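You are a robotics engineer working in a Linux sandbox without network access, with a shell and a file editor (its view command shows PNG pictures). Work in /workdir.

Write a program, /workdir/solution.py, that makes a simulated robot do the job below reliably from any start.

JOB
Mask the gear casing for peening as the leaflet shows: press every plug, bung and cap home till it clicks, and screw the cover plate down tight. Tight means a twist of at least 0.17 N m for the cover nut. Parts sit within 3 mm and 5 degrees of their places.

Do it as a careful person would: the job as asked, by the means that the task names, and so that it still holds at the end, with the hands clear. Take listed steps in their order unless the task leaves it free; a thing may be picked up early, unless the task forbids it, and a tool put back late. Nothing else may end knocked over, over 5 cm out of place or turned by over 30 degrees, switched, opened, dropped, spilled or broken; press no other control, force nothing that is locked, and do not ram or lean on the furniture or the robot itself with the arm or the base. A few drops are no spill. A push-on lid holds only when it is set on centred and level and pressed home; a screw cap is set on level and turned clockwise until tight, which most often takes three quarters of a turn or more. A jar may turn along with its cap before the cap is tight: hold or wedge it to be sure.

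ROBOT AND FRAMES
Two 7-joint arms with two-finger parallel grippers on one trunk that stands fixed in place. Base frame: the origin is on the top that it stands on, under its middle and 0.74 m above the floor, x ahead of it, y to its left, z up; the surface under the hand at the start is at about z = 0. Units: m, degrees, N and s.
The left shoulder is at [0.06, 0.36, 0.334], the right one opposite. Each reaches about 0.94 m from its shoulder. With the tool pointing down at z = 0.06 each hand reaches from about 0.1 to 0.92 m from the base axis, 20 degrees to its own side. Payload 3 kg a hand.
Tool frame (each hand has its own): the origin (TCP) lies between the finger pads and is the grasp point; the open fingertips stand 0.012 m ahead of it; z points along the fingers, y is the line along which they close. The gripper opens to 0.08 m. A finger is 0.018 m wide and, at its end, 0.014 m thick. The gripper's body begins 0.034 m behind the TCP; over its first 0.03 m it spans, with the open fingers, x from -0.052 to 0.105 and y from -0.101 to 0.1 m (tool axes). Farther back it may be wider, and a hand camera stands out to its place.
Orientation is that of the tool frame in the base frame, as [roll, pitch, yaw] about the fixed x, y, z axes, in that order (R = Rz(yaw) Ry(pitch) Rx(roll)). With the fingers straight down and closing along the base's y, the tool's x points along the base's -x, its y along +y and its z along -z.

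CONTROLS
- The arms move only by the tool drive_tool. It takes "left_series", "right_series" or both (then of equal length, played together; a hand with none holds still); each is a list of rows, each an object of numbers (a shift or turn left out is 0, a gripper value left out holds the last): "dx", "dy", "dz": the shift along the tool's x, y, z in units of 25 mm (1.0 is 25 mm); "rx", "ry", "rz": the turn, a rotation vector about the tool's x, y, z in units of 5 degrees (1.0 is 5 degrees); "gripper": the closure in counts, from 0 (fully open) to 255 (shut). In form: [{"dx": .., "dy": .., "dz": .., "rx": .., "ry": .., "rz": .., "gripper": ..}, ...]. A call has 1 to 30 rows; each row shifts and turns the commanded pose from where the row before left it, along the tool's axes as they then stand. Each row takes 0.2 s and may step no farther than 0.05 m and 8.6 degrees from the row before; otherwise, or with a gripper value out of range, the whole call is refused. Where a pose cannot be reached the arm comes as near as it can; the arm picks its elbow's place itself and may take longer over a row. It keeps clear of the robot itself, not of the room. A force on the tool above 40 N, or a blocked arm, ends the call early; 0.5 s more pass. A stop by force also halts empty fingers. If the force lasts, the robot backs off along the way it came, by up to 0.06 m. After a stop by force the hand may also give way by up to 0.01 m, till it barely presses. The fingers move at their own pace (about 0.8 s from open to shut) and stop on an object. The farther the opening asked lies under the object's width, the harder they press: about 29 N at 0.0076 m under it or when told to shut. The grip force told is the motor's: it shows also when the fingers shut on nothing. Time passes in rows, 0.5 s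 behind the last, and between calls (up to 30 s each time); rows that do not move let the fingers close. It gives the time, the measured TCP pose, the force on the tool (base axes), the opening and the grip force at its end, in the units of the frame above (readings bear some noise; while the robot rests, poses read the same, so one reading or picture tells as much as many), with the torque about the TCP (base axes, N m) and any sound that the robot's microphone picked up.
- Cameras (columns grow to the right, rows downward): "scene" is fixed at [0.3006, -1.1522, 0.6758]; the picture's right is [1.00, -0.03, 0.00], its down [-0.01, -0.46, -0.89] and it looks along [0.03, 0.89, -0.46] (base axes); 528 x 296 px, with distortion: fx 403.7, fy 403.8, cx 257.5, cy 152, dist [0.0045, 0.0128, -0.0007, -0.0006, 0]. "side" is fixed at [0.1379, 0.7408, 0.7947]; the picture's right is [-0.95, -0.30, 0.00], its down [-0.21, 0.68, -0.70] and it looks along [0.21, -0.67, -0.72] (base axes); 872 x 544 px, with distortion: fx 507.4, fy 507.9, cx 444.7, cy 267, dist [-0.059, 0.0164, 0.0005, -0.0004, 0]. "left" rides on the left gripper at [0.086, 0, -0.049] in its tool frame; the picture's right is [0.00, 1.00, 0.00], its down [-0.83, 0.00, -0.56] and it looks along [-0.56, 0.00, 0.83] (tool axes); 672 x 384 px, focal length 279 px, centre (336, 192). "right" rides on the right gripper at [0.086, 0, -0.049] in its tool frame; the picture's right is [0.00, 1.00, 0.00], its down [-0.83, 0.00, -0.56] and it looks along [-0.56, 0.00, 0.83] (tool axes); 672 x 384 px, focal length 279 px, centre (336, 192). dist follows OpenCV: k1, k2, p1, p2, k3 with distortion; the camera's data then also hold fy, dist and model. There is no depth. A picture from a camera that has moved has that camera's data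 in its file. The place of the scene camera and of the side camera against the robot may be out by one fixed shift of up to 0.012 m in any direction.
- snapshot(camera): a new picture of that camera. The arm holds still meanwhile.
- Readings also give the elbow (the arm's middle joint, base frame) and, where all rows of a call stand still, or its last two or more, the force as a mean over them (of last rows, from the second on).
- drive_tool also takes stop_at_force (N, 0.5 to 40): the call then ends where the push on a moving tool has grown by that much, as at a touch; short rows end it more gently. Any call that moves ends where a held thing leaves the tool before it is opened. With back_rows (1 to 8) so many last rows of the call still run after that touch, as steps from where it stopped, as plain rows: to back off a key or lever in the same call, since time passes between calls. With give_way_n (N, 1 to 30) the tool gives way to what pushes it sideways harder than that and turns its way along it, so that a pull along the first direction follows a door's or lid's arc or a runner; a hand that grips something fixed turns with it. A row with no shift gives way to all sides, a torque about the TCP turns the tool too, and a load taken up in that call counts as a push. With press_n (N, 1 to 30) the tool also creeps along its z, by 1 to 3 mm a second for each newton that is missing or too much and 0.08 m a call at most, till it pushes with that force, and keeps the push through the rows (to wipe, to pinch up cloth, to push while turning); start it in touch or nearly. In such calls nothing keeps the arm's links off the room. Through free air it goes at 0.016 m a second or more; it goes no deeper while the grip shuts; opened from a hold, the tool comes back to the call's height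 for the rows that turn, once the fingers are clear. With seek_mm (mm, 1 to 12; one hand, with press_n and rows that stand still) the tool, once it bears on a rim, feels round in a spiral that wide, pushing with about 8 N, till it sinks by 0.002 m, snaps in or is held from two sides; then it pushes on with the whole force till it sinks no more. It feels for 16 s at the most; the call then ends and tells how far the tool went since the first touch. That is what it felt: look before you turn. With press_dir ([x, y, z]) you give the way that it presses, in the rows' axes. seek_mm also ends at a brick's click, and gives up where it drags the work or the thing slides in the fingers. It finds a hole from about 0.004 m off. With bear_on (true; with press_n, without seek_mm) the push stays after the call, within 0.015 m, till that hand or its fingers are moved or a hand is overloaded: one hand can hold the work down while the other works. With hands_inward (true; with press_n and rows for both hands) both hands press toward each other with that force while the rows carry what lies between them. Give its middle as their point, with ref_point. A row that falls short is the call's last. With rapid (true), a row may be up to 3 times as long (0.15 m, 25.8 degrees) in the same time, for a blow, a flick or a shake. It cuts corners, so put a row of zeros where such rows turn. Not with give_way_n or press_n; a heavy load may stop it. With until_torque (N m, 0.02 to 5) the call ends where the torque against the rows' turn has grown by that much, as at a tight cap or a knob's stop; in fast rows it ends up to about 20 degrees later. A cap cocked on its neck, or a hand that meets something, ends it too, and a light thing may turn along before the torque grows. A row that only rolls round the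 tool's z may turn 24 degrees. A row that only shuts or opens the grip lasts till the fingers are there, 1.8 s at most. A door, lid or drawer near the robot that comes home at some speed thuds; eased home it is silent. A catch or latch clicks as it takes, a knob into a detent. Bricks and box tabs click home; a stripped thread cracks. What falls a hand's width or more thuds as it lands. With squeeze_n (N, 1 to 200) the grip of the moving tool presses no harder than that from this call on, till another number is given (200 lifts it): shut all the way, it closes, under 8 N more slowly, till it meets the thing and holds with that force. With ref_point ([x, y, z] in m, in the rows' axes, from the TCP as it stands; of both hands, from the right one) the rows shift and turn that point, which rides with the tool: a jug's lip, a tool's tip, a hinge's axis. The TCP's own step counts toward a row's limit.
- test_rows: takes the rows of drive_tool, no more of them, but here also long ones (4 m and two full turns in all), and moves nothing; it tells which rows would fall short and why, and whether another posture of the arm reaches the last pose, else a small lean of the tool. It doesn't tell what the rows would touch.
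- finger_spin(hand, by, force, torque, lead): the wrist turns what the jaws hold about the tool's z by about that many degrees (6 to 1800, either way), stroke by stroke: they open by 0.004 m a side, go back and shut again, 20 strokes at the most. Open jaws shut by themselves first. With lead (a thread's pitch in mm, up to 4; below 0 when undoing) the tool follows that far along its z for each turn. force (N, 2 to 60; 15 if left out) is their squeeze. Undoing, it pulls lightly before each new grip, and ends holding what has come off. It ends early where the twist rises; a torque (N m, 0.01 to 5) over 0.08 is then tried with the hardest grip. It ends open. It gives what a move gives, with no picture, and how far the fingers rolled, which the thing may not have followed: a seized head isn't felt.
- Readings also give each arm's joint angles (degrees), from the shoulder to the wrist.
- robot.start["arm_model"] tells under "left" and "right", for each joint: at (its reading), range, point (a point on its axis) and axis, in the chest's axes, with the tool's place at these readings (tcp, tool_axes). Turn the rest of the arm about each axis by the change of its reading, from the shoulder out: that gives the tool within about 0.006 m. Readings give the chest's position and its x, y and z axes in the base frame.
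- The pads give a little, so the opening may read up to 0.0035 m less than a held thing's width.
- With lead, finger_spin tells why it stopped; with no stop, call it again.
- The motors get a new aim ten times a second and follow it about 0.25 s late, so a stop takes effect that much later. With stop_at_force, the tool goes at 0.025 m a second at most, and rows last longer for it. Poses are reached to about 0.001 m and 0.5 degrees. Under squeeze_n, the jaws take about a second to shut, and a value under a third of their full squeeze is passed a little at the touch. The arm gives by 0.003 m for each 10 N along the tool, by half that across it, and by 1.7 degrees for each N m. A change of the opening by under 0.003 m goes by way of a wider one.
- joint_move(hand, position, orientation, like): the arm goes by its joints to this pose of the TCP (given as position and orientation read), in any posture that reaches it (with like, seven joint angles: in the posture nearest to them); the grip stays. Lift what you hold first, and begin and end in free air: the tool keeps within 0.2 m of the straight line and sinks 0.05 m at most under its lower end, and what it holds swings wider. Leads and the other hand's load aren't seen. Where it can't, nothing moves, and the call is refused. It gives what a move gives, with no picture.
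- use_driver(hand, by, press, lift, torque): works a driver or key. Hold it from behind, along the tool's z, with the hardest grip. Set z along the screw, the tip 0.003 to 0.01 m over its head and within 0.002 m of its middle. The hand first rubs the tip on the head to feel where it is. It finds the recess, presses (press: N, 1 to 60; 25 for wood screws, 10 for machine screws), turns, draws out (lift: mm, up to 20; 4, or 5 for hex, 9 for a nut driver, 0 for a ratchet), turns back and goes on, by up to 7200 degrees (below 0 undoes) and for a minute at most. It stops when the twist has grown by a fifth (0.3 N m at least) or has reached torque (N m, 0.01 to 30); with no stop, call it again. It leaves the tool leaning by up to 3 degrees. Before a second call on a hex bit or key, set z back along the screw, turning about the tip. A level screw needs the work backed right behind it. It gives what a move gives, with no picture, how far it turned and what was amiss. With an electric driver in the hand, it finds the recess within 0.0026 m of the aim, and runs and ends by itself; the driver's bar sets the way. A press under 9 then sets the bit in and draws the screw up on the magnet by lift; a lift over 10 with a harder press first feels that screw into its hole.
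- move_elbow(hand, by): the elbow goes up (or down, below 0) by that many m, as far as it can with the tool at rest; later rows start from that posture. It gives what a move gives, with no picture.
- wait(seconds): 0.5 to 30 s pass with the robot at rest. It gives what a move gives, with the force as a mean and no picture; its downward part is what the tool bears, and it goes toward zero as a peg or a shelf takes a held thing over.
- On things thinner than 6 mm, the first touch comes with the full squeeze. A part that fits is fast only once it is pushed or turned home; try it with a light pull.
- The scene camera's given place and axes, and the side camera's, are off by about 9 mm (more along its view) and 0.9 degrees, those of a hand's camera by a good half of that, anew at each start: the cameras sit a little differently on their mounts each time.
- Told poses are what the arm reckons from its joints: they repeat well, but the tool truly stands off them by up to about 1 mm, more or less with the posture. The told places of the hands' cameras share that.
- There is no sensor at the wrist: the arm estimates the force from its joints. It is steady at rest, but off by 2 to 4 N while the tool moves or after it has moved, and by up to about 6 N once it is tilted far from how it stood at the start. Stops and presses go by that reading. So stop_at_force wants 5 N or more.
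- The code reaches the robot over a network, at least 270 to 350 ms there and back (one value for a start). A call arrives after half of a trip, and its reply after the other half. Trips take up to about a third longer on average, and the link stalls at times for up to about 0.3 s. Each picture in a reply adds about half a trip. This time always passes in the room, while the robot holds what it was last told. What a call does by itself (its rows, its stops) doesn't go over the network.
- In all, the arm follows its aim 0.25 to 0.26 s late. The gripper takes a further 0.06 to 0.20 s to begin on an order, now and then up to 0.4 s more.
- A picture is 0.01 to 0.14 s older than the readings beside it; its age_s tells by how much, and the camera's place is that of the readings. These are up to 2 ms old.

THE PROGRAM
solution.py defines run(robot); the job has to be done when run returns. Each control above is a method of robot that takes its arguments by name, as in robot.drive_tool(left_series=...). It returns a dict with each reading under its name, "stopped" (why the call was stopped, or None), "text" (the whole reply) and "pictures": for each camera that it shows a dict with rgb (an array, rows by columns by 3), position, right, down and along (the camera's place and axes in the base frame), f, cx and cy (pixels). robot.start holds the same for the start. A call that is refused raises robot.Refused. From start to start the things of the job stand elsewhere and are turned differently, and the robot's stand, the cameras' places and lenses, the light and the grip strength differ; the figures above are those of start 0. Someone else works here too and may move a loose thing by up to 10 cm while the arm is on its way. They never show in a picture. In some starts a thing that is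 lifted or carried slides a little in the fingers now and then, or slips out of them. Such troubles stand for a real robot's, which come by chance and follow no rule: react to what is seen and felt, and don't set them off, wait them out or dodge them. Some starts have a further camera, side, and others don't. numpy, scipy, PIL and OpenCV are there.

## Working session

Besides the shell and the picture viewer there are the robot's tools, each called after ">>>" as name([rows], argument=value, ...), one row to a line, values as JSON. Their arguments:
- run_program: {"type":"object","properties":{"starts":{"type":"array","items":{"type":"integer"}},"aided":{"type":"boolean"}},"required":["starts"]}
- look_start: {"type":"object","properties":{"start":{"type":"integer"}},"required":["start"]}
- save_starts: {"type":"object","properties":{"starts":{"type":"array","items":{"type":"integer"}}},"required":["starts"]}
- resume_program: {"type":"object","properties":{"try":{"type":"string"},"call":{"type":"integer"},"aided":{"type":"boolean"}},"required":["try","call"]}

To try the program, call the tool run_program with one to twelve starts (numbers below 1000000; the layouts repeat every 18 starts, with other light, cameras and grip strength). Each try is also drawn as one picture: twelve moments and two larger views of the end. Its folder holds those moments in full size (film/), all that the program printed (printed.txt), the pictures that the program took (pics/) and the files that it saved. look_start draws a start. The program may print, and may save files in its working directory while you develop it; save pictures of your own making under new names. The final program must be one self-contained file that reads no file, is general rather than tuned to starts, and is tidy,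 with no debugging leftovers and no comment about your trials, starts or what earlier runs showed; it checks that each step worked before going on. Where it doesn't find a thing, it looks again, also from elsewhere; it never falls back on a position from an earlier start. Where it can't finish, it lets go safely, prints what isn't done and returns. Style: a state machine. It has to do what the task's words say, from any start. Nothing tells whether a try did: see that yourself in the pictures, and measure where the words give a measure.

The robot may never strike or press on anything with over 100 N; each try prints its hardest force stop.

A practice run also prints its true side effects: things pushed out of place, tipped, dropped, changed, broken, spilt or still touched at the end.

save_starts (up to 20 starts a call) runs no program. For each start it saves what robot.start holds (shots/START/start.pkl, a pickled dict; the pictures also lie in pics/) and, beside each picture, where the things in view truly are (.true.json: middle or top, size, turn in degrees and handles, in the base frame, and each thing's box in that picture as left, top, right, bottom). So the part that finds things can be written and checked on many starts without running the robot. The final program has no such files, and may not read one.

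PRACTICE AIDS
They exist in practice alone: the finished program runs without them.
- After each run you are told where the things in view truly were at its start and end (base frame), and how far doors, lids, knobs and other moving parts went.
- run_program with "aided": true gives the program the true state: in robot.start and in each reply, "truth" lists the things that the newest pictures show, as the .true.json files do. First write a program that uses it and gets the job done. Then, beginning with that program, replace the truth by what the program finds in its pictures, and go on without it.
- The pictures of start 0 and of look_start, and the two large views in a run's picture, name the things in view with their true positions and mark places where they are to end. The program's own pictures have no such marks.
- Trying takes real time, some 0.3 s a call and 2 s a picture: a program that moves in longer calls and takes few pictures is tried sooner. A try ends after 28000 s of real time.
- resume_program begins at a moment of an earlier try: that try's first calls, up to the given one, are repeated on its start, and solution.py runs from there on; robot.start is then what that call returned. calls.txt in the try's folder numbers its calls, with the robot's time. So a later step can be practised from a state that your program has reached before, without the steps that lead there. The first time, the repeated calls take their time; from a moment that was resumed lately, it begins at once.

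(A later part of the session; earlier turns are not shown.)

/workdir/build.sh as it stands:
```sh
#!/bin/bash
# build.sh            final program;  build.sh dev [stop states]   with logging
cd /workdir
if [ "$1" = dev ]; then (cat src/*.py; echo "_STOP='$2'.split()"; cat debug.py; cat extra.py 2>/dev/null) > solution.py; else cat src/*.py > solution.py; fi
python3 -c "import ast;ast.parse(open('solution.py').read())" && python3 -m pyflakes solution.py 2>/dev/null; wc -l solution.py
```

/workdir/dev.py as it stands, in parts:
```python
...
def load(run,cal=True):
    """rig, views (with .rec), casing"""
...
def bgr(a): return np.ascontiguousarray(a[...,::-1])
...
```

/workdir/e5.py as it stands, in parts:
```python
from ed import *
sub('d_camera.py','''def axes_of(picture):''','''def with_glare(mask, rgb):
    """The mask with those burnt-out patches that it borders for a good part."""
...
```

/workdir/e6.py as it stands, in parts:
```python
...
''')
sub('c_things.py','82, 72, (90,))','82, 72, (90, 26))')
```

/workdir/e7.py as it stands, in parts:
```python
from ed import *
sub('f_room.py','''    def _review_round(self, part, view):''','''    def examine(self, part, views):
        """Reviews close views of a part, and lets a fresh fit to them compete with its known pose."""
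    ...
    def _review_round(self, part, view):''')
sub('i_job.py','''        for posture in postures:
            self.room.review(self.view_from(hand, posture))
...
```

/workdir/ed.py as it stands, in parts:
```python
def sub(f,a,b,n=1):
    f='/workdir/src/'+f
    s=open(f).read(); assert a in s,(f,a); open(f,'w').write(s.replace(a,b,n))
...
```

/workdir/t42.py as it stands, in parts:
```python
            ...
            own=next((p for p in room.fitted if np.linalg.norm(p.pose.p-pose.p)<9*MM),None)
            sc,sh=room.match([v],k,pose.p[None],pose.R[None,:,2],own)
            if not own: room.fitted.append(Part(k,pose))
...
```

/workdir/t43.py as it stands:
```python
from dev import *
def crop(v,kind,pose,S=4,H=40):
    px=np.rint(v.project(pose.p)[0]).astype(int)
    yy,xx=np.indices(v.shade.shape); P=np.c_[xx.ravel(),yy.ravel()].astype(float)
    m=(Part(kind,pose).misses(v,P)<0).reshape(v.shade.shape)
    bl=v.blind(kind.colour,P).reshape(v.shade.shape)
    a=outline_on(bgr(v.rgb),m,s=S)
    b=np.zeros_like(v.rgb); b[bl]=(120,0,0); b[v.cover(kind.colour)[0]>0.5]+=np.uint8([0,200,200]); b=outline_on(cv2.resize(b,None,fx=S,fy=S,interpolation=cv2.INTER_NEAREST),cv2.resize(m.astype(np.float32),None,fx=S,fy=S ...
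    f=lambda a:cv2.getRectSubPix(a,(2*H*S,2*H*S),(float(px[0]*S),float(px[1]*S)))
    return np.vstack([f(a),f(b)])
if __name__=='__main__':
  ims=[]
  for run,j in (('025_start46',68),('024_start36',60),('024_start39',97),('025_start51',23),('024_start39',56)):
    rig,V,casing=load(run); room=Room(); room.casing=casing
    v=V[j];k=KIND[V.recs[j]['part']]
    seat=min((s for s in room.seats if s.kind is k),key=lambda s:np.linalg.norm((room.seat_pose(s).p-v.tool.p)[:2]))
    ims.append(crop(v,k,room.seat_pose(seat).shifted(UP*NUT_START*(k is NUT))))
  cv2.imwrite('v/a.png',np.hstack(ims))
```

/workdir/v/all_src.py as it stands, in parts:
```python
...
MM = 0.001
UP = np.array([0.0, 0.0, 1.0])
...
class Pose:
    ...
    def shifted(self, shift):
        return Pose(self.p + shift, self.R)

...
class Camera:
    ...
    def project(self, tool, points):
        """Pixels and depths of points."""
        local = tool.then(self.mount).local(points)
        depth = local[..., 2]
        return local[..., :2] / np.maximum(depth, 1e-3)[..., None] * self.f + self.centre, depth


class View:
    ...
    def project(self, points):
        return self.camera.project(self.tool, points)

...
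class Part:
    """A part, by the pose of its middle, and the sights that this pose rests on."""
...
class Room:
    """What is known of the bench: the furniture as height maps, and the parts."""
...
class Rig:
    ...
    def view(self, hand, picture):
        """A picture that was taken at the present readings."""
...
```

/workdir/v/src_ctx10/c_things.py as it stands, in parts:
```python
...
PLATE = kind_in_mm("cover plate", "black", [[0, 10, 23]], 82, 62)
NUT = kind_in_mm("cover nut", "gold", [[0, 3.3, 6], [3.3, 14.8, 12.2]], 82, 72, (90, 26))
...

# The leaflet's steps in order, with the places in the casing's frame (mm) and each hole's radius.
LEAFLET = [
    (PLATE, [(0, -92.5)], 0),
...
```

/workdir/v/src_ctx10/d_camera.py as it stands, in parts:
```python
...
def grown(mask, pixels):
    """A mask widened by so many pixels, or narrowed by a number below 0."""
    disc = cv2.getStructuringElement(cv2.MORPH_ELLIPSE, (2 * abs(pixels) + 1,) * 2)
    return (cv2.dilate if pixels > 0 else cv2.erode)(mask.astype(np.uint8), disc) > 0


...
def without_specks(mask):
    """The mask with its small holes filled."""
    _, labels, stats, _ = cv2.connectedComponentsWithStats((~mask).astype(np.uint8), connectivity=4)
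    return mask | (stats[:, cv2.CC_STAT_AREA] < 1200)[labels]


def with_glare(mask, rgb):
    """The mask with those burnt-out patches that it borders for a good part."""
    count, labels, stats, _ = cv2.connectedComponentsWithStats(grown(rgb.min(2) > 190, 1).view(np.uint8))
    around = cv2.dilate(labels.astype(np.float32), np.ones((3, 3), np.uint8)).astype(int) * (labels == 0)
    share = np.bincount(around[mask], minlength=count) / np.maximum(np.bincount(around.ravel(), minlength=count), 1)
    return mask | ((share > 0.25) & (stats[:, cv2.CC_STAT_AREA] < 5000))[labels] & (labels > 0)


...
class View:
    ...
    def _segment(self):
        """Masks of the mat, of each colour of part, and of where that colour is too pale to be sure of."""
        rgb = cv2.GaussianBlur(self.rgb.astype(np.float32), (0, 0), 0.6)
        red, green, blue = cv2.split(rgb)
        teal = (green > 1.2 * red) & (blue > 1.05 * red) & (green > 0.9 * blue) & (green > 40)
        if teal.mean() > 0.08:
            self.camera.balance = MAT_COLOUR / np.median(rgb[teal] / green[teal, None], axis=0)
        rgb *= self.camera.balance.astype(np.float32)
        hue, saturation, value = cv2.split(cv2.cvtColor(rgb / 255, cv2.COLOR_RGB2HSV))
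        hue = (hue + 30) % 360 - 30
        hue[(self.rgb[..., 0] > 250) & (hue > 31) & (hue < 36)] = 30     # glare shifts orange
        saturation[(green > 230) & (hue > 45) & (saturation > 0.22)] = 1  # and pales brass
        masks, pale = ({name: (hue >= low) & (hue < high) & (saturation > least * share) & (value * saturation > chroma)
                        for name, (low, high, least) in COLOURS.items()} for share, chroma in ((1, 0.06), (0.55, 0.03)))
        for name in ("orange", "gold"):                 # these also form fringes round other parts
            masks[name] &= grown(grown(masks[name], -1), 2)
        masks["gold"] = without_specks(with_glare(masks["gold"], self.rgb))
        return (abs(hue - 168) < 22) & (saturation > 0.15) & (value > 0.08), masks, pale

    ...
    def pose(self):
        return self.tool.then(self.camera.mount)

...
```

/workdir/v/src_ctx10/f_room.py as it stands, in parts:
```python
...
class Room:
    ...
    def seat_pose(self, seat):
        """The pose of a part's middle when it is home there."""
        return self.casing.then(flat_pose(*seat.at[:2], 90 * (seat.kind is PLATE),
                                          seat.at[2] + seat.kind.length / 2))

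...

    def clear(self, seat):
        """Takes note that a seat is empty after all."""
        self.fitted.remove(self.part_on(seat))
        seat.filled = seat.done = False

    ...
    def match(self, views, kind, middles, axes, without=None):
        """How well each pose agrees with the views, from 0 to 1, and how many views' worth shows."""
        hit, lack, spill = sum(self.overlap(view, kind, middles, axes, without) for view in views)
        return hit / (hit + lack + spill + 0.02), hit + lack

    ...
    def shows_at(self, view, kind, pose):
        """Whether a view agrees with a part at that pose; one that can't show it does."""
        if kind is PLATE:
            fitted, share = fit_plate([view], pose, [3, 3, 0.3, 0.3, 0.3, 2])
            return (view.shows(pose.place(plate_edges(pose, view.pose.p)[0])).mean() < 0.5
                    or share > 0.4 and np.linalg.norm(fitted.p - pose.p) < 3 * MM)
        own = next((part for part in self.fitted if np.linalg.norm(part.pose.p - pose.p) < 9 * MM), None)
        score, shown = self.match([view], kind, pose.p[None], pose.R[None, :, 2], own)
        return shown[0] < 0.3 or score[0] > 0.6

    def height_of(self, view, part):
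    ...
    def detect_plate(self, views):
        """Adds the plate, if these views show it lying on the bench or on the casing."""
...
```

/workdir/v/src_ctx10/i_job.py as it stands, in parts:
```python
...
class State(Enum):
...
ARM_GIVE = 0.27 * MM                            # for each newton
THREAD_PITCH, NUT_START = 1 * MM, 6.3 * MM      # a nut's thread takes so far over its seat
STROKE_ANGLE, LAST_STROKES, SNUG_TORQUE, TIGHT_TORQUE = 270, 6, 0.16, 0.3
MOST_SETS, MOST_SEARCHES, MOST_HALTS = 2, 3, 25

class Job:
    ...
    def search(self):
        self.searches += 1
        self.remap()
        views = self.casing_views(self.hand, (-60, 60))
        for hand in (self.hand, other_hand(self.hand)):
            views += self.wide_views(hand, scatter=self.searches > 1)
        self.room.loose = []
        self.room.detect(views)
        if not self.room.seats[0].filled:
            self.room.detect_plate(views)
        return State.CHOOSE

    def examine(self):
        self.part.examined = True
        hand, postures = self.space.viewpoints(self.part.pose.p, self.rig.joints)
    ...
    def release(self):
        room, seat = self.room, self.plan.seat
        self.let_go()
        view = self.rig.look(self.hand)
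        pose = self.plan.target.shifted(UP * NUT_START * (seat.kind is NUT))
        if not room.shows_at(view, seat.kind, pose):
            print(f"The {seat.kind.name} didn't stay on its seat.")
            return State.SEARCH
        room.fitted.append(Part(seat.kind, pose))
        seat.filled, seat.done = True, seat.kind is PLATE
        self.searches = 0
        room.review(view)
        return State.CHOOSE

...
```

View /workdir/v/a.png

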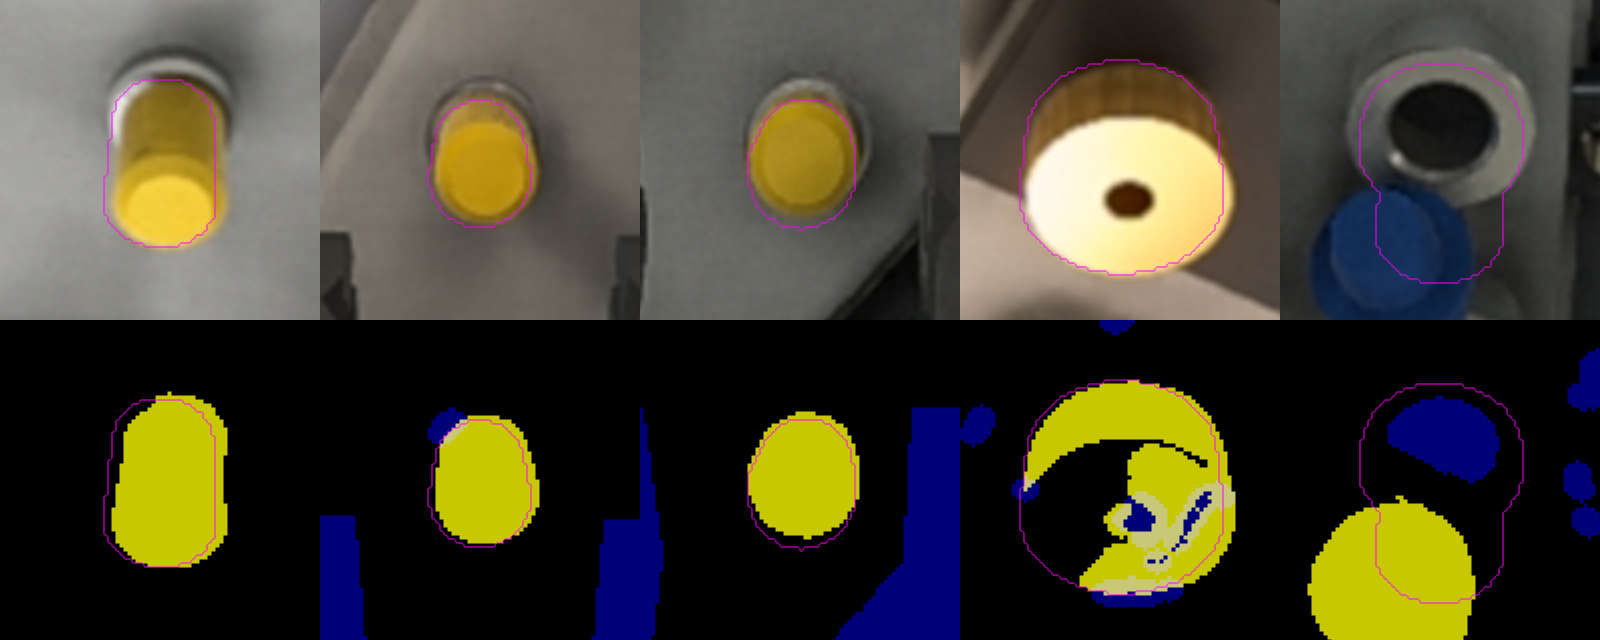

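```bash
cd /workdir; cat ed.py; cat > v/e.py <<'E'
import sys; sys.path.insert(0,'/workdir')
from ed import *
sub('d_camera.py','''def with_glare(mask, rgb):
    """The mask with those burnt-out patches that it borders for a good part."""
    count, labels, stats, _ = cv2.connectedComponentsWithStats(grown(rgb.min(2) > 190, 1).view(np.uint8))
''','''def with_glare(mask, glare):
    """The mask with those patches of glare that it borders for a good part."""
    count, labels, stats, _ = cv2.connectedComponentsWithStats(grown(glare, 1).view(np.uint8))
''')
sub('d_camera.py','''        masks["gold"] = without_specks(with_glare(masks["gold"], self.rgb))
''','''        least, most = self.rgb.min(2), self.rgb.max(2)
        masks["gold"] = without_specks(reduce(with_glare, (least > 190, (least > 120) & (most > 250)), masks["gold"]))
''')
sub('f_room.py','''        score, shown = self.match([view], kind, pose.p[None], pose.R[None, :, 2], own)
        return shown[0] < 0.3 or score[0] > 0.6
''','''        middles = pose.p + np.array(list(product((0, -1.2, 1.2), (0, -1.2, 1.2), [0]))) * MM
        scores, shown = self.match([view], kind, middles, np.tile(UP, (len(middles), 1)), own)
        return shown[0] < 0.3 or scores.max() > 0.64
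''')
sub('f_room.py','''    def clear(self, seat):
''','''    def fill(self, seat, pose):
        """Takes note of a part on a seat; only the plate needs nothing more."""
        self.fitted.append(Part(seat.kind, pose))
        seat.filled, seat.done = True, seat.kind is PLATE

    def fill_from_loose(self):
        """Takes the loose parts that turn out to stand on a free seat of theirs as fitted."""
        for seat, part in product(self.seats, list(self.loose)):
            kind, home = seat.kind, self.seat_pose(seat)
            aside, over = np.linalg.norm((part.pose.p - home.p)[:2]), part.pose.p[2] - home.p[2]
            on = (abs(part.pose.R[:, 0] @ home.R[:, 0]) > 0.99 and over < 3 * MM if kind is PLATE
                  else over < kind.entry - kind.seated - 2 * MM)
            if part.kind is kind and not seat.filled and on and aside < 3 * MM and part.tilt < 10:
                self.loose.remove(part)
                self.fill(seat, home.shifted(UP * np.clip(over, 0, NUT_START) * (kind is NUT)))

    def clear(self, seat):
''')
sub('i_job.py','''        room.fitted.append(Part(seat.kind, pose))
        seat.filled, seat.done = True, seat.kind is PLATE
''','''        room.fill(seat, pose)
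''')
sub('i_job.py','''            self.room.detect_plate(views)
        return State.CHOOSE

    def examine''','''            self.room.detect_plate(views)
        self.room.fill_from_loose()
        return State.CHOOSE

    def examine''')
sub('i_job.py','''THREAD_PITCH, NUT_START = 1 * MM, 6.3 * MM      # a nut's thread takes so far over its seat
''','')
sub('c_things.py','''
# The leaflet's steps in order''','''THREAD_PITCH, NUT_START = 1 * MM, 6.3 * MM      # a nut's thread takes so far over its seat

# The leaflet's steps in order''')
E
python3 v/e.py; sed -i 's/sc,sh=room.match(\[v\],k,pose.p\[None\],pose.R\[None,:,2\],own)/M=pose.p+np.array(list(product((0,-1.2,1.2),(0,-1.2,1.2),[0])))*MM; sc,sh=room.match([v],k,M,np.tile(UP,(9,1)),own); sc=[sc.max()]/' t42.py
export OMP_NUM_THREADS=1; (python3 t42.py 0 > v/o0.txt & python3 t42.py 1 > v/o1.txt; wait); cat v/o0.txt v/o1.txt; cat t5.py
```

```text
def sub(f,a,b,n=1):
    f='/workdir/src/'+f
    s=open(f).read(); assert a in s,(f,a); open(f,'w').write(s.replace(a,b,n))
def cut(f,a,z,b):
    """replace from start of a up to start of z"""
    f='/workdir/src/'+f
    s=open(f).read(); i=s.index(a); j=len(s) if z is None else s.index(z,i); open(f,'w').write(s[:i]+b+s[j:])
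0.0 0.0 024_start34 56 wide plug
0.0 0.0 024_start34 86 small plug
0.0 0.0 025_start46 55 wide plug
0.0 0.0 025_start52 91 wide plug
0.0 0.0 025_start52 110 small plug
0.77 0.58 025_start50 54 stud cap
0.79 0.65 024_start38 70 stud cap
0.8 0.57 025_start42 63 stud cap
cover nut 24 [0.91 0.92 0.94] [0.87 0.89 0.92]
small bung 12 [0.93 0.94 0.95] [0.95 0.97 0.99]
large bung 12 [0.95 0.95 0.96] [0.9  0.99 1.  ]
wide plug 24 [0.   0.27 0.93] [0.   0.17 0.88]
stud cap 48 [0.77 0.82 0.85] [0.35 0.58 0.64]
small plug 72 [0.   0.88 0.93] [0.   0.74 0.9 ]
0.36 0.66 024_start39 56 wide plug
0.82 0.64 025_start45 56 stud cap
0.82 0.65 024_start31 72 stud cap
0.82 0.66 025_start47 71 stud cap
0.82 0.66 025_start59 83 stud cap
0.83 0.64 024_start35 51 stud cap
0.83 0.66 025_start59 86 stud cap
0.84 0.62 024_start39 97 stud cap
cover nut 23 [0.92 0.93 0.94] [0.59 0.87 0.93]
small bung 12 [0.93 0.93 0.95] [0.95 0.98 0.99]
large bung 12 [0.94 0.95 0.96] [1. 1. 1.]
wide plug 24 [0.36 0.88 0.94] [0.14 0.59 0.8 ]
stud cap 44 [0.82 0.83 0.86] [0.51 0.59 0.64]
small plug 66 [0.86 0.9  0.92] [0.59 0.79 0.89]
from dev import *
def one(s):
    cv2.setNumThreads(1)
    t=time.time();rig,room,vs,ok=surveyed(s)
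    out=compare(room,s)+["NUT %s t%.0f"%(np.round(p.pose.p*1000),p.tilt) for p in room.loose if p.kind is NUT and p.tilt>3]
    for p in room.loose:
        if p.kind is PLATE: p.sights=[0,0]
    pickle.dump(dict(casing=(room.casing.p,room.casing.R),ground=room.ground.astype(np.float16),barred=room.barred,parts=[(p.kind.name,p.pose.p,p.pose.R,len(p.sights),p.proof) for p in room.loose]),open(f'v/room{s}.pkl','wb'))
    cv2.imwrite(f'v/h{s}.png',hpic(room)[::3,300:1650:3])
    return f'{s} {"" if ok else "NOSTAND"} n{len(room.loose)} {time.time()-t:.0f}s '+' | '.join(out)
if __name__=='__main__':
    from multiprocessing import Pool
    for o in Pool(2).imap(one,[int(a) for a in sys.argv[1:]] or range(18)): print(o,flush=True)
```

```bash
cd /workdir; export OMP_NUM_THREADS=1; python3 t5.py 2>&1 | cut -c1-260; sed -n 385,445p runs/025_start46/log.txt | grep -v snapshot | cut -c1-200 | sed 's/ e \[[^]]*\]//'
```

```text
0  n17 12s extra cover nut [ 455. -244.   11.] t1 n7
1  n17 13s extra cover nut [ 367. -399.   11.] t2 n5
2  n17 13s extra cover nut [564. -43.   7.] t1 n7
3  n17 13s extra cover nut [401. -99.  12.] t5 n7 | NUT [401. -99.  12.] t5
4  n17 12s extra cover nut [423.  45.   7.] t1 n5
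5  n17 12s extra cover nut [503.  66.   7.] t1 n7
6  n17 13s extra cover nut [ 138. -245.    7.] t0 n5
7  n17 13s extra cover nut [ 622. -213.    8.] t1 n4
8  n17 12s extra cover nut [ 544. -207.    8.] t1 n6 | NUT [ 225. -315.   10.] t24
9  n17 12s extra cover nut [406. -21.   8.] t3 n7
10  n17 12s extra small plug [327. 483.  16.] t1 n4
11  n17 12s extra cover nut [ 465. -490.    7.] t2 n5
12  n17 12s extra cover nut [ 232. -372.   11.] t0 n2
13  n17 12s extra cover nut [ 282. -274.    9.] t25 n4 | NUT [ 282. -274.    9.] t25
14  n17 14s extra cover nut [507. -17.   7.] t1 n7
15  n17 12s extra cover nut [ 455. -204.   11.] t1 n7
16  n17 12s extra cover nut [ 381. -366.    7.] t2 n4
17  n17 12s extra cover nut [ 449. -382.   11.] t1 n6 | NUT [ 306. -215.    8.] t4
    small plug [326.4 483.3  16.2] t0 n4 
    wide plug [237.6 437.5  10.4] t101 n2 
CHOOSE 
  plan right wide plug [479.2  48.4  15.1] t1 -> [362.9 196.3  68.5] cost 2.2 0.7 0.6 th0 o0.0 z30.2 w18 cpu 0.8
APPROACH wide plug
  244 t575.0 joint l [369.9 817.5 317.8] q [-138    7   84  120   -6   58  -22] d3 F [ 1.  -3.  -2.6] g0.0/20 
  245 t579.5 joint r [ 639.5 -224.6  261.1] q [-20  12  34 119  -5  46  39] d1 F [ 2.1  0.5 -0.9] g0.0/21 
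  246 t582.4 joint r [478.7  48.5 150.1] q [ 45  20  -1 120  -1  39  76] d1 F [ 2.4 -0.1  0.9] g0.0/20 
  247 t584.1 drive4 r [478.8  48.4  78.7] q [ 45  29  -1 120  -2  31  76]  F [3.  1.2 0.7] g34.0/0 
PRINT The wide plug doesn't lie as planned.
  249 t586.4 drive4 r [478.9  48.4 149.7] q [ 45  20   0 120  -1  39  76]  F [1.9 0.4 0.6] g34.0/0 
    TRUE [494. 146.  11.] tilt 101 tool  est [479.2  48.4  15.1]
CHOOSE 
EXAMINE wide plug
  250 t589.7 joint r [480.7 116.5 150.1] q [ 43  28   6 108  -4  44  -9] d1 F [1.4 0.5 0.2] g34.0/0 
  253 t594.7 joint r [472.4 149.3 149.6] q [ 52  31   0 103   0  46  81] d0 F [1.1 0.3 0.5] g34.0/0 
  casing [340.1  69.3   0. ] 0.07
    small plug [498.7 232.3  16.6] t0 n7 
    small plug [463.9 211.4  16.4] t0 n7 
    wide plug [493.5 145.3  11.1] t104 n2 
CHOOSE 
EXAMINE wide plug
  256 t600.4 joint r [482.  124.8 149.9] q [ 43  29   6 106  -4  45  -8] d2 F [ 2.9  2.1 -0.5] g34.0/0 
  259 t605.4 joint r [472.9 156.9 149.6] q [ 53  32  -2 101   1  47  81] d1 F [0.4 0.9 0.6] g34.0/0 
  casing [340.1  69.3   0. ] 0.07
    small plug [498.8 232.1  16.8] t0 n7 
    small plug [464.  211.2  16.6] t0 n7 
    wide plug [493.6 145.2  10.9] t103 n4 
CHOOSE 
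  plan right wide plug [493.6 145.2  10.9] t103 -> [ 420.  -470.    11.5] cost 11.4 3.2 1.2 th106 o8.1 z-4.2 w40 cpu 17.7
APPROACH wide plug
  262 t628.2 joint r [486.3 128.1 150.2] q [ 41  30   8 106   1  44   6] d1 F [ 1.4 -0.2 -0.6] g34.0/0 
  263 t629.8 drive4 r [486.7 128.1  72.3] q [ 41  38   7 105   0  37   6]  F [1.8 1.2 0.3] g55.9/0 
  plan right wide plug [493.6 145.2  10.5] t103 -> [ 420.  -470.    11.5] cost 11.0 3.0 1.1 th106 o8.2 z-4.1 w42 cpu 7.5
    TRUE [494. 146.  11.] tilt 101 tool  est [493.6 145.2  10.5]
GRIP wide plug
  265 t641.6 drive15 r [486.4 127.8  22.6] q [ 42  44   7 103   0  32   6]  F [1.6 0.8 0.6] g58.0/0 {'stop_at_force': 10}
  266 t643.2 drive1 r [486.3 127.8  22.6] q [ 42  44   7 103   0  32   6]  F [1.5 1.  0.6] g0.0/14 
PRINT The fingers didn't get the wide plug.
  267 t645.9 drive7 r [486.1 127.5 150.6] q [ 42  30   7 106   2  44   6]  F [1.9 1.8 0. ] g58.0/0 
    TRUE [496. 148.  11.] tilt 101 tool  est 
EXAMINE wide plug
  268 t647.4 joint r [481.8 124.6 150. ] q [ 44  29   6 106  -4  45  -9] d1 F [1.8 0.8 0.8] g58.0/0 
  271 t652.4 joint r [473.1 157.  149.8] q [ 52  32  -1 101   1  47  81] d0 F [ 1.8  1.9 -0.3] g58.0/0 
  casing [340.1  69.3   0. ] 0.07
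    small plug [498.7 232.   16.8] t1 n7 
    small plug [464.  211.   16.6] t0 n7 
    wide plug [496.  147.6  10.8] t99 n1 
CHOOSE 
EXAMINE wide plug
  274 t658.0 joint r [484.  127.1 150.2] q [ 43  30   6 105  -4  46  -8] d1 F [-0.1  0.8  0.2] g58.0/0 
  277 t663.0 joint r [475.3 159.3 149.5] q [ 52  32  -1 100   1  47  81] d0 F [ 2.7  0.9 -1.1] g58.0/0 
```

```bash
cd /workdir; for s in 42 43 44 45 46 47 48 49 50 52 59; do echo -n "$s: "; grep -E "^TIGHTEN|stroke" runs/025_start$s/log.txt | sed 's/TIGHTEN.*/ ||/; s/ *stroke (//; s/, 0.3)/T/; s/, 0.16)/s/' | tr '\n' ' '; echo; done
```

```text
42:  || 270T 270T 270T 270T 270T 270T 270T 270T 21s 23s 270T 270T 85T 270T 174T 270T  || 270T 270T 270T 270T 270T 270T 270T 270T 35s 8s 160T 270T 99T 208T 129T 167T 
43:  || 270T 270T 270T 270T 270T 270T 270T 270T 35s 6s 12T 33T 7T  || 270T 270T 270T 270T 270T 270T 270T 270T 30s 1s 38T 64T 6T 
44:  || 270T 270T 270T 270T 270T 270T 270T 270T 25s 21s 6T 5T 5T  || 270T 270T 270T 270T 270T 270T 270T 270T 22s 1s 33T 96T 41T 
45:  || 270T 270T 270T 270T 270T 270T 270T 270T 20s 27s 121T 270T 34T 270T 270T 219T  || 270T 270T 270T 270T 270T 270T 270T 270T 32s 33s 270T 270T 155T 6T 270T 270T 
46:  || 270T 270T 270T 270T 270T 270T 270T 270T 10s 15s 108T 22T 270T 79T  || 270T 270T 270T 270T 270T 270T 270T 270T 29s -11s 270T 85T 85T 270T 270T 181T 
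47:  || 270T 270T 270T 270T 270T 270T 270T 270T 38s 7s 11T 14T 11T  || 270T 270T 270T 270T 270T 270T 270T 71T 227s 1s 18s 29T 3T 1T 
48:  || 270T 270T 270T 270T 270T 270T 270T 270T 19s 0s 25T 25T 26T  || 270T 270T 270T 270T 270T 270T 270T 270T 21s 18s 82T 32T 30T 
49:  || 270T 270T 270T 270T 270T 270T 270T 270T 40s 13s 262T 270T 270T 270T 113T 270T  || 270T 270T 270T 270T 270T 270T 270T 270T 27s 3s 270T 270T 9T 270T 254T 159T 
50:  || 270T 270T 270T 270T 270T 270T 270T 270T 7s 18s 78T 78T 22T  || 270T 270T 270T 270T 270T 270T 270T 270T 8s 18s 51T 59T 84T 
52:  || 270T 270T 270T 270T 270T 270T 270T 270T 2s 9s 20T 146T 24T 18T  || 270T 270T 270T 270T 270T 270T 270T 270T 19s 0s 25T 2T 24T 
59:  || 270T 270T 270T 270T 270T 270T 270T 270T 32s 2s 270T 66T 66T 11T  || 270T 270T 270T 270T 270T 270T 270T 270T 26s 0s 270T 1T 270T 63T 270T 270T 
```

```bash
cd /workdir; sed -n 445,500p runs/025_start46/log.txt | grep -v snapshot | cut -c1-200 | sed 's/ e \[[^]]*\]//'; cat > t44.py <<'E'
from t43 import *
rig,V,casing=load('025_start46')
ns=[r['n'] for r in V.recs]
ims=[]
for n in (264,270,273):
    v=V[ns.index(n)]; px=v.project(np.array([.494,.146,.011]))[0]
    ims.append(cv2.resize(cv2.getRectSubPix(bgr(v.rgb),(200,200),(float(px[0]),float(px[1]))),None,fx=2.5,fy=2.5,interpolation=cv2.INTER_CUBIC))
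cv2.imwrite('v/a.png',np.hstack(ims))
E
python3 t44.py
```

```text
  277 t663.0 joint r [475.3 159.3 149.5] q [ 52  32  -1 100   1  47  81] d0 F [ 2.7  0.9 -1.1] g58.0/0 
  casing [340.1  69.3   0. ] 0.07
    small plug [498.8 232.   16.8] t1 n7 
    small plug [464.1 211.1  16.6] t0 n7 
    wide plug [496.1 147.6  10.5] t100 n3 
CHOOSE 
  plan left wide plug [496.1 147.6  10.5] t100 -> [550.  380.   11.5] cost 7.7 2.2 1.8 th105 o8.2 z20.4 w22 cpu 13.7
APPROACH wide plug
  280 t681.7 joint r [637.6 -45.  310.1] q [ -4  18  34 104  -1  51  55] d0 F [ 1.   0.1 -0.4] g58.0/0 
  281 t684.6 joint r [ 614.9 -494.2  241.7] q [-64  20  50 114  -1  59  16] d3 F [1.4 0.6 0.3] g58.0/0 
  282 t687.7 joint r [ 369.5 -817.7  317.6] q [-138    7   84  120   -6   58  -22] d2 F [ 2.3  0.7 -0.1] g58.0/0 
  283 t692.8 joint l [492.1 150.6 150.1] q [  2   9  23 138  -6  39   0] d2 F [-0.1 -0.1 -0.4] g0.0/21 
  284 t694.5 drive4 l [491.8 150.9  68.3] q [  6  21  18 137 -15  29   7]  F [-0.1 -0.3 -1.6] g37.9/0 
  plan left wide plug [496.2 147.7  10.3] t100 -> [550.  380.   11.5] cost 7.9 1.8 1.8 th105 o8.2 z20.4 w22 cpu 8.1
    TRUE [496. 148.  11.] tilt 101 tool  est [496.2 147.7  10.3]
GRIP wide plug
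  286 t706.7 drive15 l [491.9 151.   17. ] q [  9  29  14 135 -20  23  10]  F [ 0.1 -0.5 -0.1] g37.9/0 {'stop_at_force': 10}
  287 t708.1 drive1 l [491.9 151.1  17. ] q [  9  29  14 135 -20  23  10]  F [ 0.  -0.4 -0.6] g14.9/26 
  288 t710.2 drive6 l [491.9 151.1 149.9] q [  3   9  23 138  -6  39   0]  F [-0.2 -1.7 -2.7] g14.9/27 
  held [-6.  -0.   6.3] lean 105.7 0.0  
    TRUE [499. 147. 144.] tilt 94 tool [-8.7 -0.   5.2] est 
CARRY wide plug
  289 t712.6 joint l [522.7 342.3 130.9] q [-41  14  45 138 -31  44 -34] d1 F [ 0.2 -2.9 -2.2] g14.9/26 
  290 t715.1 joint l [553.3 384.1 150.2] q [-85  43  80 137 -64  48 -94] d2 F [-0.9 -1.8 -2.4] g14.9/27 
  291 t716.8 drive4 l [552.9 383.8  68.3] q [-74  48  64 135 -76  42 -87]  F [-1.2 -1.6 -0.7] g14.9/26 
    in_hand True
  held [-5.9 -0.   5.3] lean 105.7 0.0 shift 
    TRUE [548. 378.  63.] tilt 95 tool [-8.   0.2  4.7] est 
LAY wide plug
  293 t721.4 drive15 l [553.6 384.1  17. ] q [-67  53  56 131 -84  39 -82]  F [-0.8 -0.6 -0.1] g14.9/26 {'stop_at_force': 6}
  294 t724.1 drive7 l [552.8 384.1 149.8] q [-85  42  79 137 -64  47 -94]  F [-0.2 -1.9 -0.9] g23.8/0 
EXAMINE wide plug
  295 t726.5 joint l [548.1 387.  128. ] q [ -41   15   38  136  -24   38 -118] d1 F [-1.1 -0.9 -2.7] g23.8/0 
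  296 t728.4 joint l [562.  400.1 149.7] q [ -13   10    8  137   -2   34 -123] d1 F [-1.  -1.2 -1.8] g23.8/0 
  299 t733.4 joint l [529.9 391.2 149.7] q [ -5   5   1 143   0  32 -34] d6 F [ 0.  -1.  -1.6] g23.8/0 
  casing [340.1  69.3   0. ] 0.07
    wide plug [549.5 378.6  10.6] t101 n2 
CHOOSE 
  plan left wide plug [549.5 378.6  10.6] t101 -> [362.9 196.3  68.5] cost 6.1 0.4 1.5 th63 o9.0 z30.2 w18 cpu 0.3
APPROACH wide plug
  302 t738.4 joint l [560.8 388.5 150. ] q [-17  25   8 112  17  76  24] d1 F [ 0.5 -1.  -0.2] g23.8/0 
  303 t740.0 drive4 l [560.8 389.1  67.1] q [-17  34   7 111  17  68  22]  F [-1.3 -0.7  1. ] g33.9/0 
  plan left wide plug [549.6 378.3  10.2] t101 -> [362.9 196.3  68.5] cost 6.3 0.6 1.6 th63 o9.0 z30.2 w14 cpu 0.4
    TRUE [550. 378.  11.] tilt 101 tool  est [549.6 378.3  10.2]
GRIP wide plug
  305 t744.7 drive15 l [560.9 388.2  16.6] q [-16  41   7 109  17  64  20]  F [ 1.  -0.8  1.4] g29.8/0 {'stop_at_force': 10}
  306 t746.0 drive1 l [560.8 388.2  16.6] q [-16  41   7 109  17  64  20]  F [ 1.3 -0.9  1.6] g14.9/26 
  307 t748.0 drive6 l [560.8 388.3 150.5] q [-17  25   7 112  17  77  24]  F [ 0.2 -1.5 -1.9] g14.9/26 
  held [ 8.   0.  14.3] lean -63.2 -0.0  
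    TRUE [550. 378. 145.] tilt 101 tool [ 8.4 -0.2 13.5] est 
```

View /workdir/v/a.png

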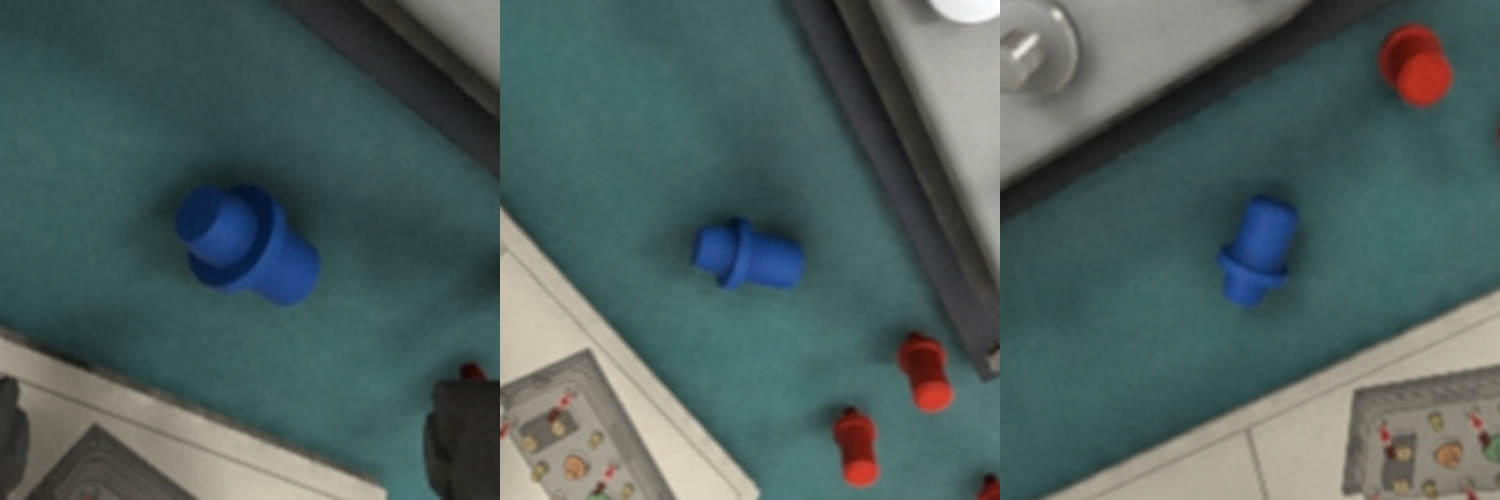

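```bash
cd /workdir; grep -A70 "^TIGHTEN" runs/025_start49/log.txt | sed -n 1,75p | cut -c1-210 | sed 's/ e \[[^]]*\]//; s/ q \[[^]]*\]//' | sed -n 30,75p
```

```text
  160 t381.2 drive15 r [375.1  76.6  89.5]  F [-0.7  1.1  0.9] g34.8/0 
    stroke (270, 0.3)
  161 t382.4 drive1 r [374.8  76.9  89.5]  F [-2.   1.9  0.6] g23.5/32 
  162 t385.6 drive12 r [374.1  76.9  88.8]  F [-3.2  1.8  1. ] g23.5/32 {'until_torque': 0.3}
  163 t390.1 drive15 r [374.7  76.9  89.1]  F [-0.1  0.4  0.8] g34.6/0 
    stroke (270, 0.3)
  164 t391.3 drive1 r [374.8  76.9  89.1]  F [0.4 0.1 0.7] g23.5/32 
  165 t394.5 drive12 r [374.   77.1  88.3]  F [-3.  -3.   1.1] g23.5/32 {'until_torque': 0.3}
  166 t398.5 drive15 r [374.4  76.9  88.3]  F [0.  0.5 0. ] g34.6/0 
    stroke (270, 0.3)
  167 t399.9 drive1 r [374.6  77.   88.2]  F [ 0.9 -0.6 -0.3] g23.5/32 
  168 t401.4 drive12 r [374.9  77.   88.1]  F [2.1 0.  0.9] g23.8/32 {'until_torque': 0.16} STOP 4 (right): the torque grew by the amount asked
  169 t403.4 drive5 r [374.5  77.2  88.2]  F [ 1.  -0.2 -0.4] g34.8/0 
    stroke (40, 0.16)
  170 t404.9 drive1 r [374.7  77.   88.2]  F [ 1.3 -0.8  0. ] g24.0/32 
  171 t406.0 drive12 r [374.5  76.9  87.9]  F [-0.5 -0.5  1.1] g24.0/32 {'until_torque': 0.16} STOP 2 (right): the torque grew by the amount asked
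  172 t407.9 drive4 r [374.4  77.1  88.1]  F [-1.2  0.9 -0.6] g34.8/0 
    stroke (13, 0.16)
  173 t409.1 drive1 r [374.6  76.9  88.1]  F [-0.8 -0.1  0. ] g24.0/32 
  174 t414.1 drive12 r [374.8  76.5  87.5]  F [ 1.6  0.5 -0.8] g24.0/32 {'until_torque': 0.3} STOP 12 (right): the force on the tool passed its limit at 40 N (
  175 t418.3 drive15 r [374.4  77.   87.8]  F [0.2 1.7 1. ] g34.0/0 
    stroke (262, 0.3)
  176 t419.6 drive1 r [374.6  76.9  87.9]  F [0.4 0.7 1.8] g24.0/32 
  177 t424.0 drive12 r [374.3  76.8  87.5]  F [-2.9 -4.5  5. ] g24.3/32 {'until_torque': 0.3}
  178 t428.5 drive15 r [374.8  77.   88.1]  F [-0.3 -0.1  0.3] g34.0/0 
    stroke (270, 0.3)
  179 t430.0 drive1 r [374.8  77.1  88. ]  F [ 0.2 -0.3  0.3] g24.3/32 
  180 t434.5 drive12 r [374.8  76.3  87.4]  F [ 0.9 -0.4  0.8] g24.3/31 {'until_torque': 0.3}
  181 t438.5 drive15 r [374.4  76.9  86.8]  F [-0.6 -0.3 -1. ] g34.3/0 
    stroke (270, 0.3)
  182 t439.9 drive1 r [374.7  76.7  86.8]  F [ 0.3 -1.3 -0.7] g24.3/32 
  183 t443.9 drive12 r [374.7  76.4  86.4]  F [-0.8 -1.8  0.9] g24.3/32 {'until_torque': 0.3}
  184 t447.9 drive15 r [374.4  77.   88.1]  F [-0.1  0.7  1.1] g34.3/0 
    stroke (270, 0.3)
  185 t449.2 drive1 r [374.6  76.8  87.8]  F [ 0.3 -0.1  1.6] g24.3/32 
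  186 t451.7 drive12 r [374.5  76.6  87.6]  F [0.5 1.4 2. ] g24.0/32 {'until_torque': 0.3} STOP 7 (right): the torque grew by the amount asked
  187 t454.5 drive8 r [374.7  77.4  88.6]  F [-0.1  0.1  0.5] g34.8/0 
    stroke (113, 0.3)
  188 t455.9 drive1 r [374.9  77.1  88.4]  F [ 0.7 -1.1  1.2] g24.3/32 
  189 t460.4 drive12 r [375.   76.4  87.5]  F [ 0.  -3.2  2.7] g24.3/32 {'until_torque': 0.3}
  190 t464.6 drive15 r [374.8  76.3  87.2]  F [0.5 0.1 0.5] g34.3/0 
    stroke (270, 0.3)
--
TIGHTEN cover nut
  207 t511.1 joint l [370.2 817.9 317.7] d2 F [ 1.3 -1.   1.3] g32.7/0 
  208 t517.5 joint r [305.6  77.1 149.8] d1 F [0.5 0.6 0.7] g34.3/0 
```

```bash
cd /workdir
./build.sh dev
```

```text
2420 solution.py
```

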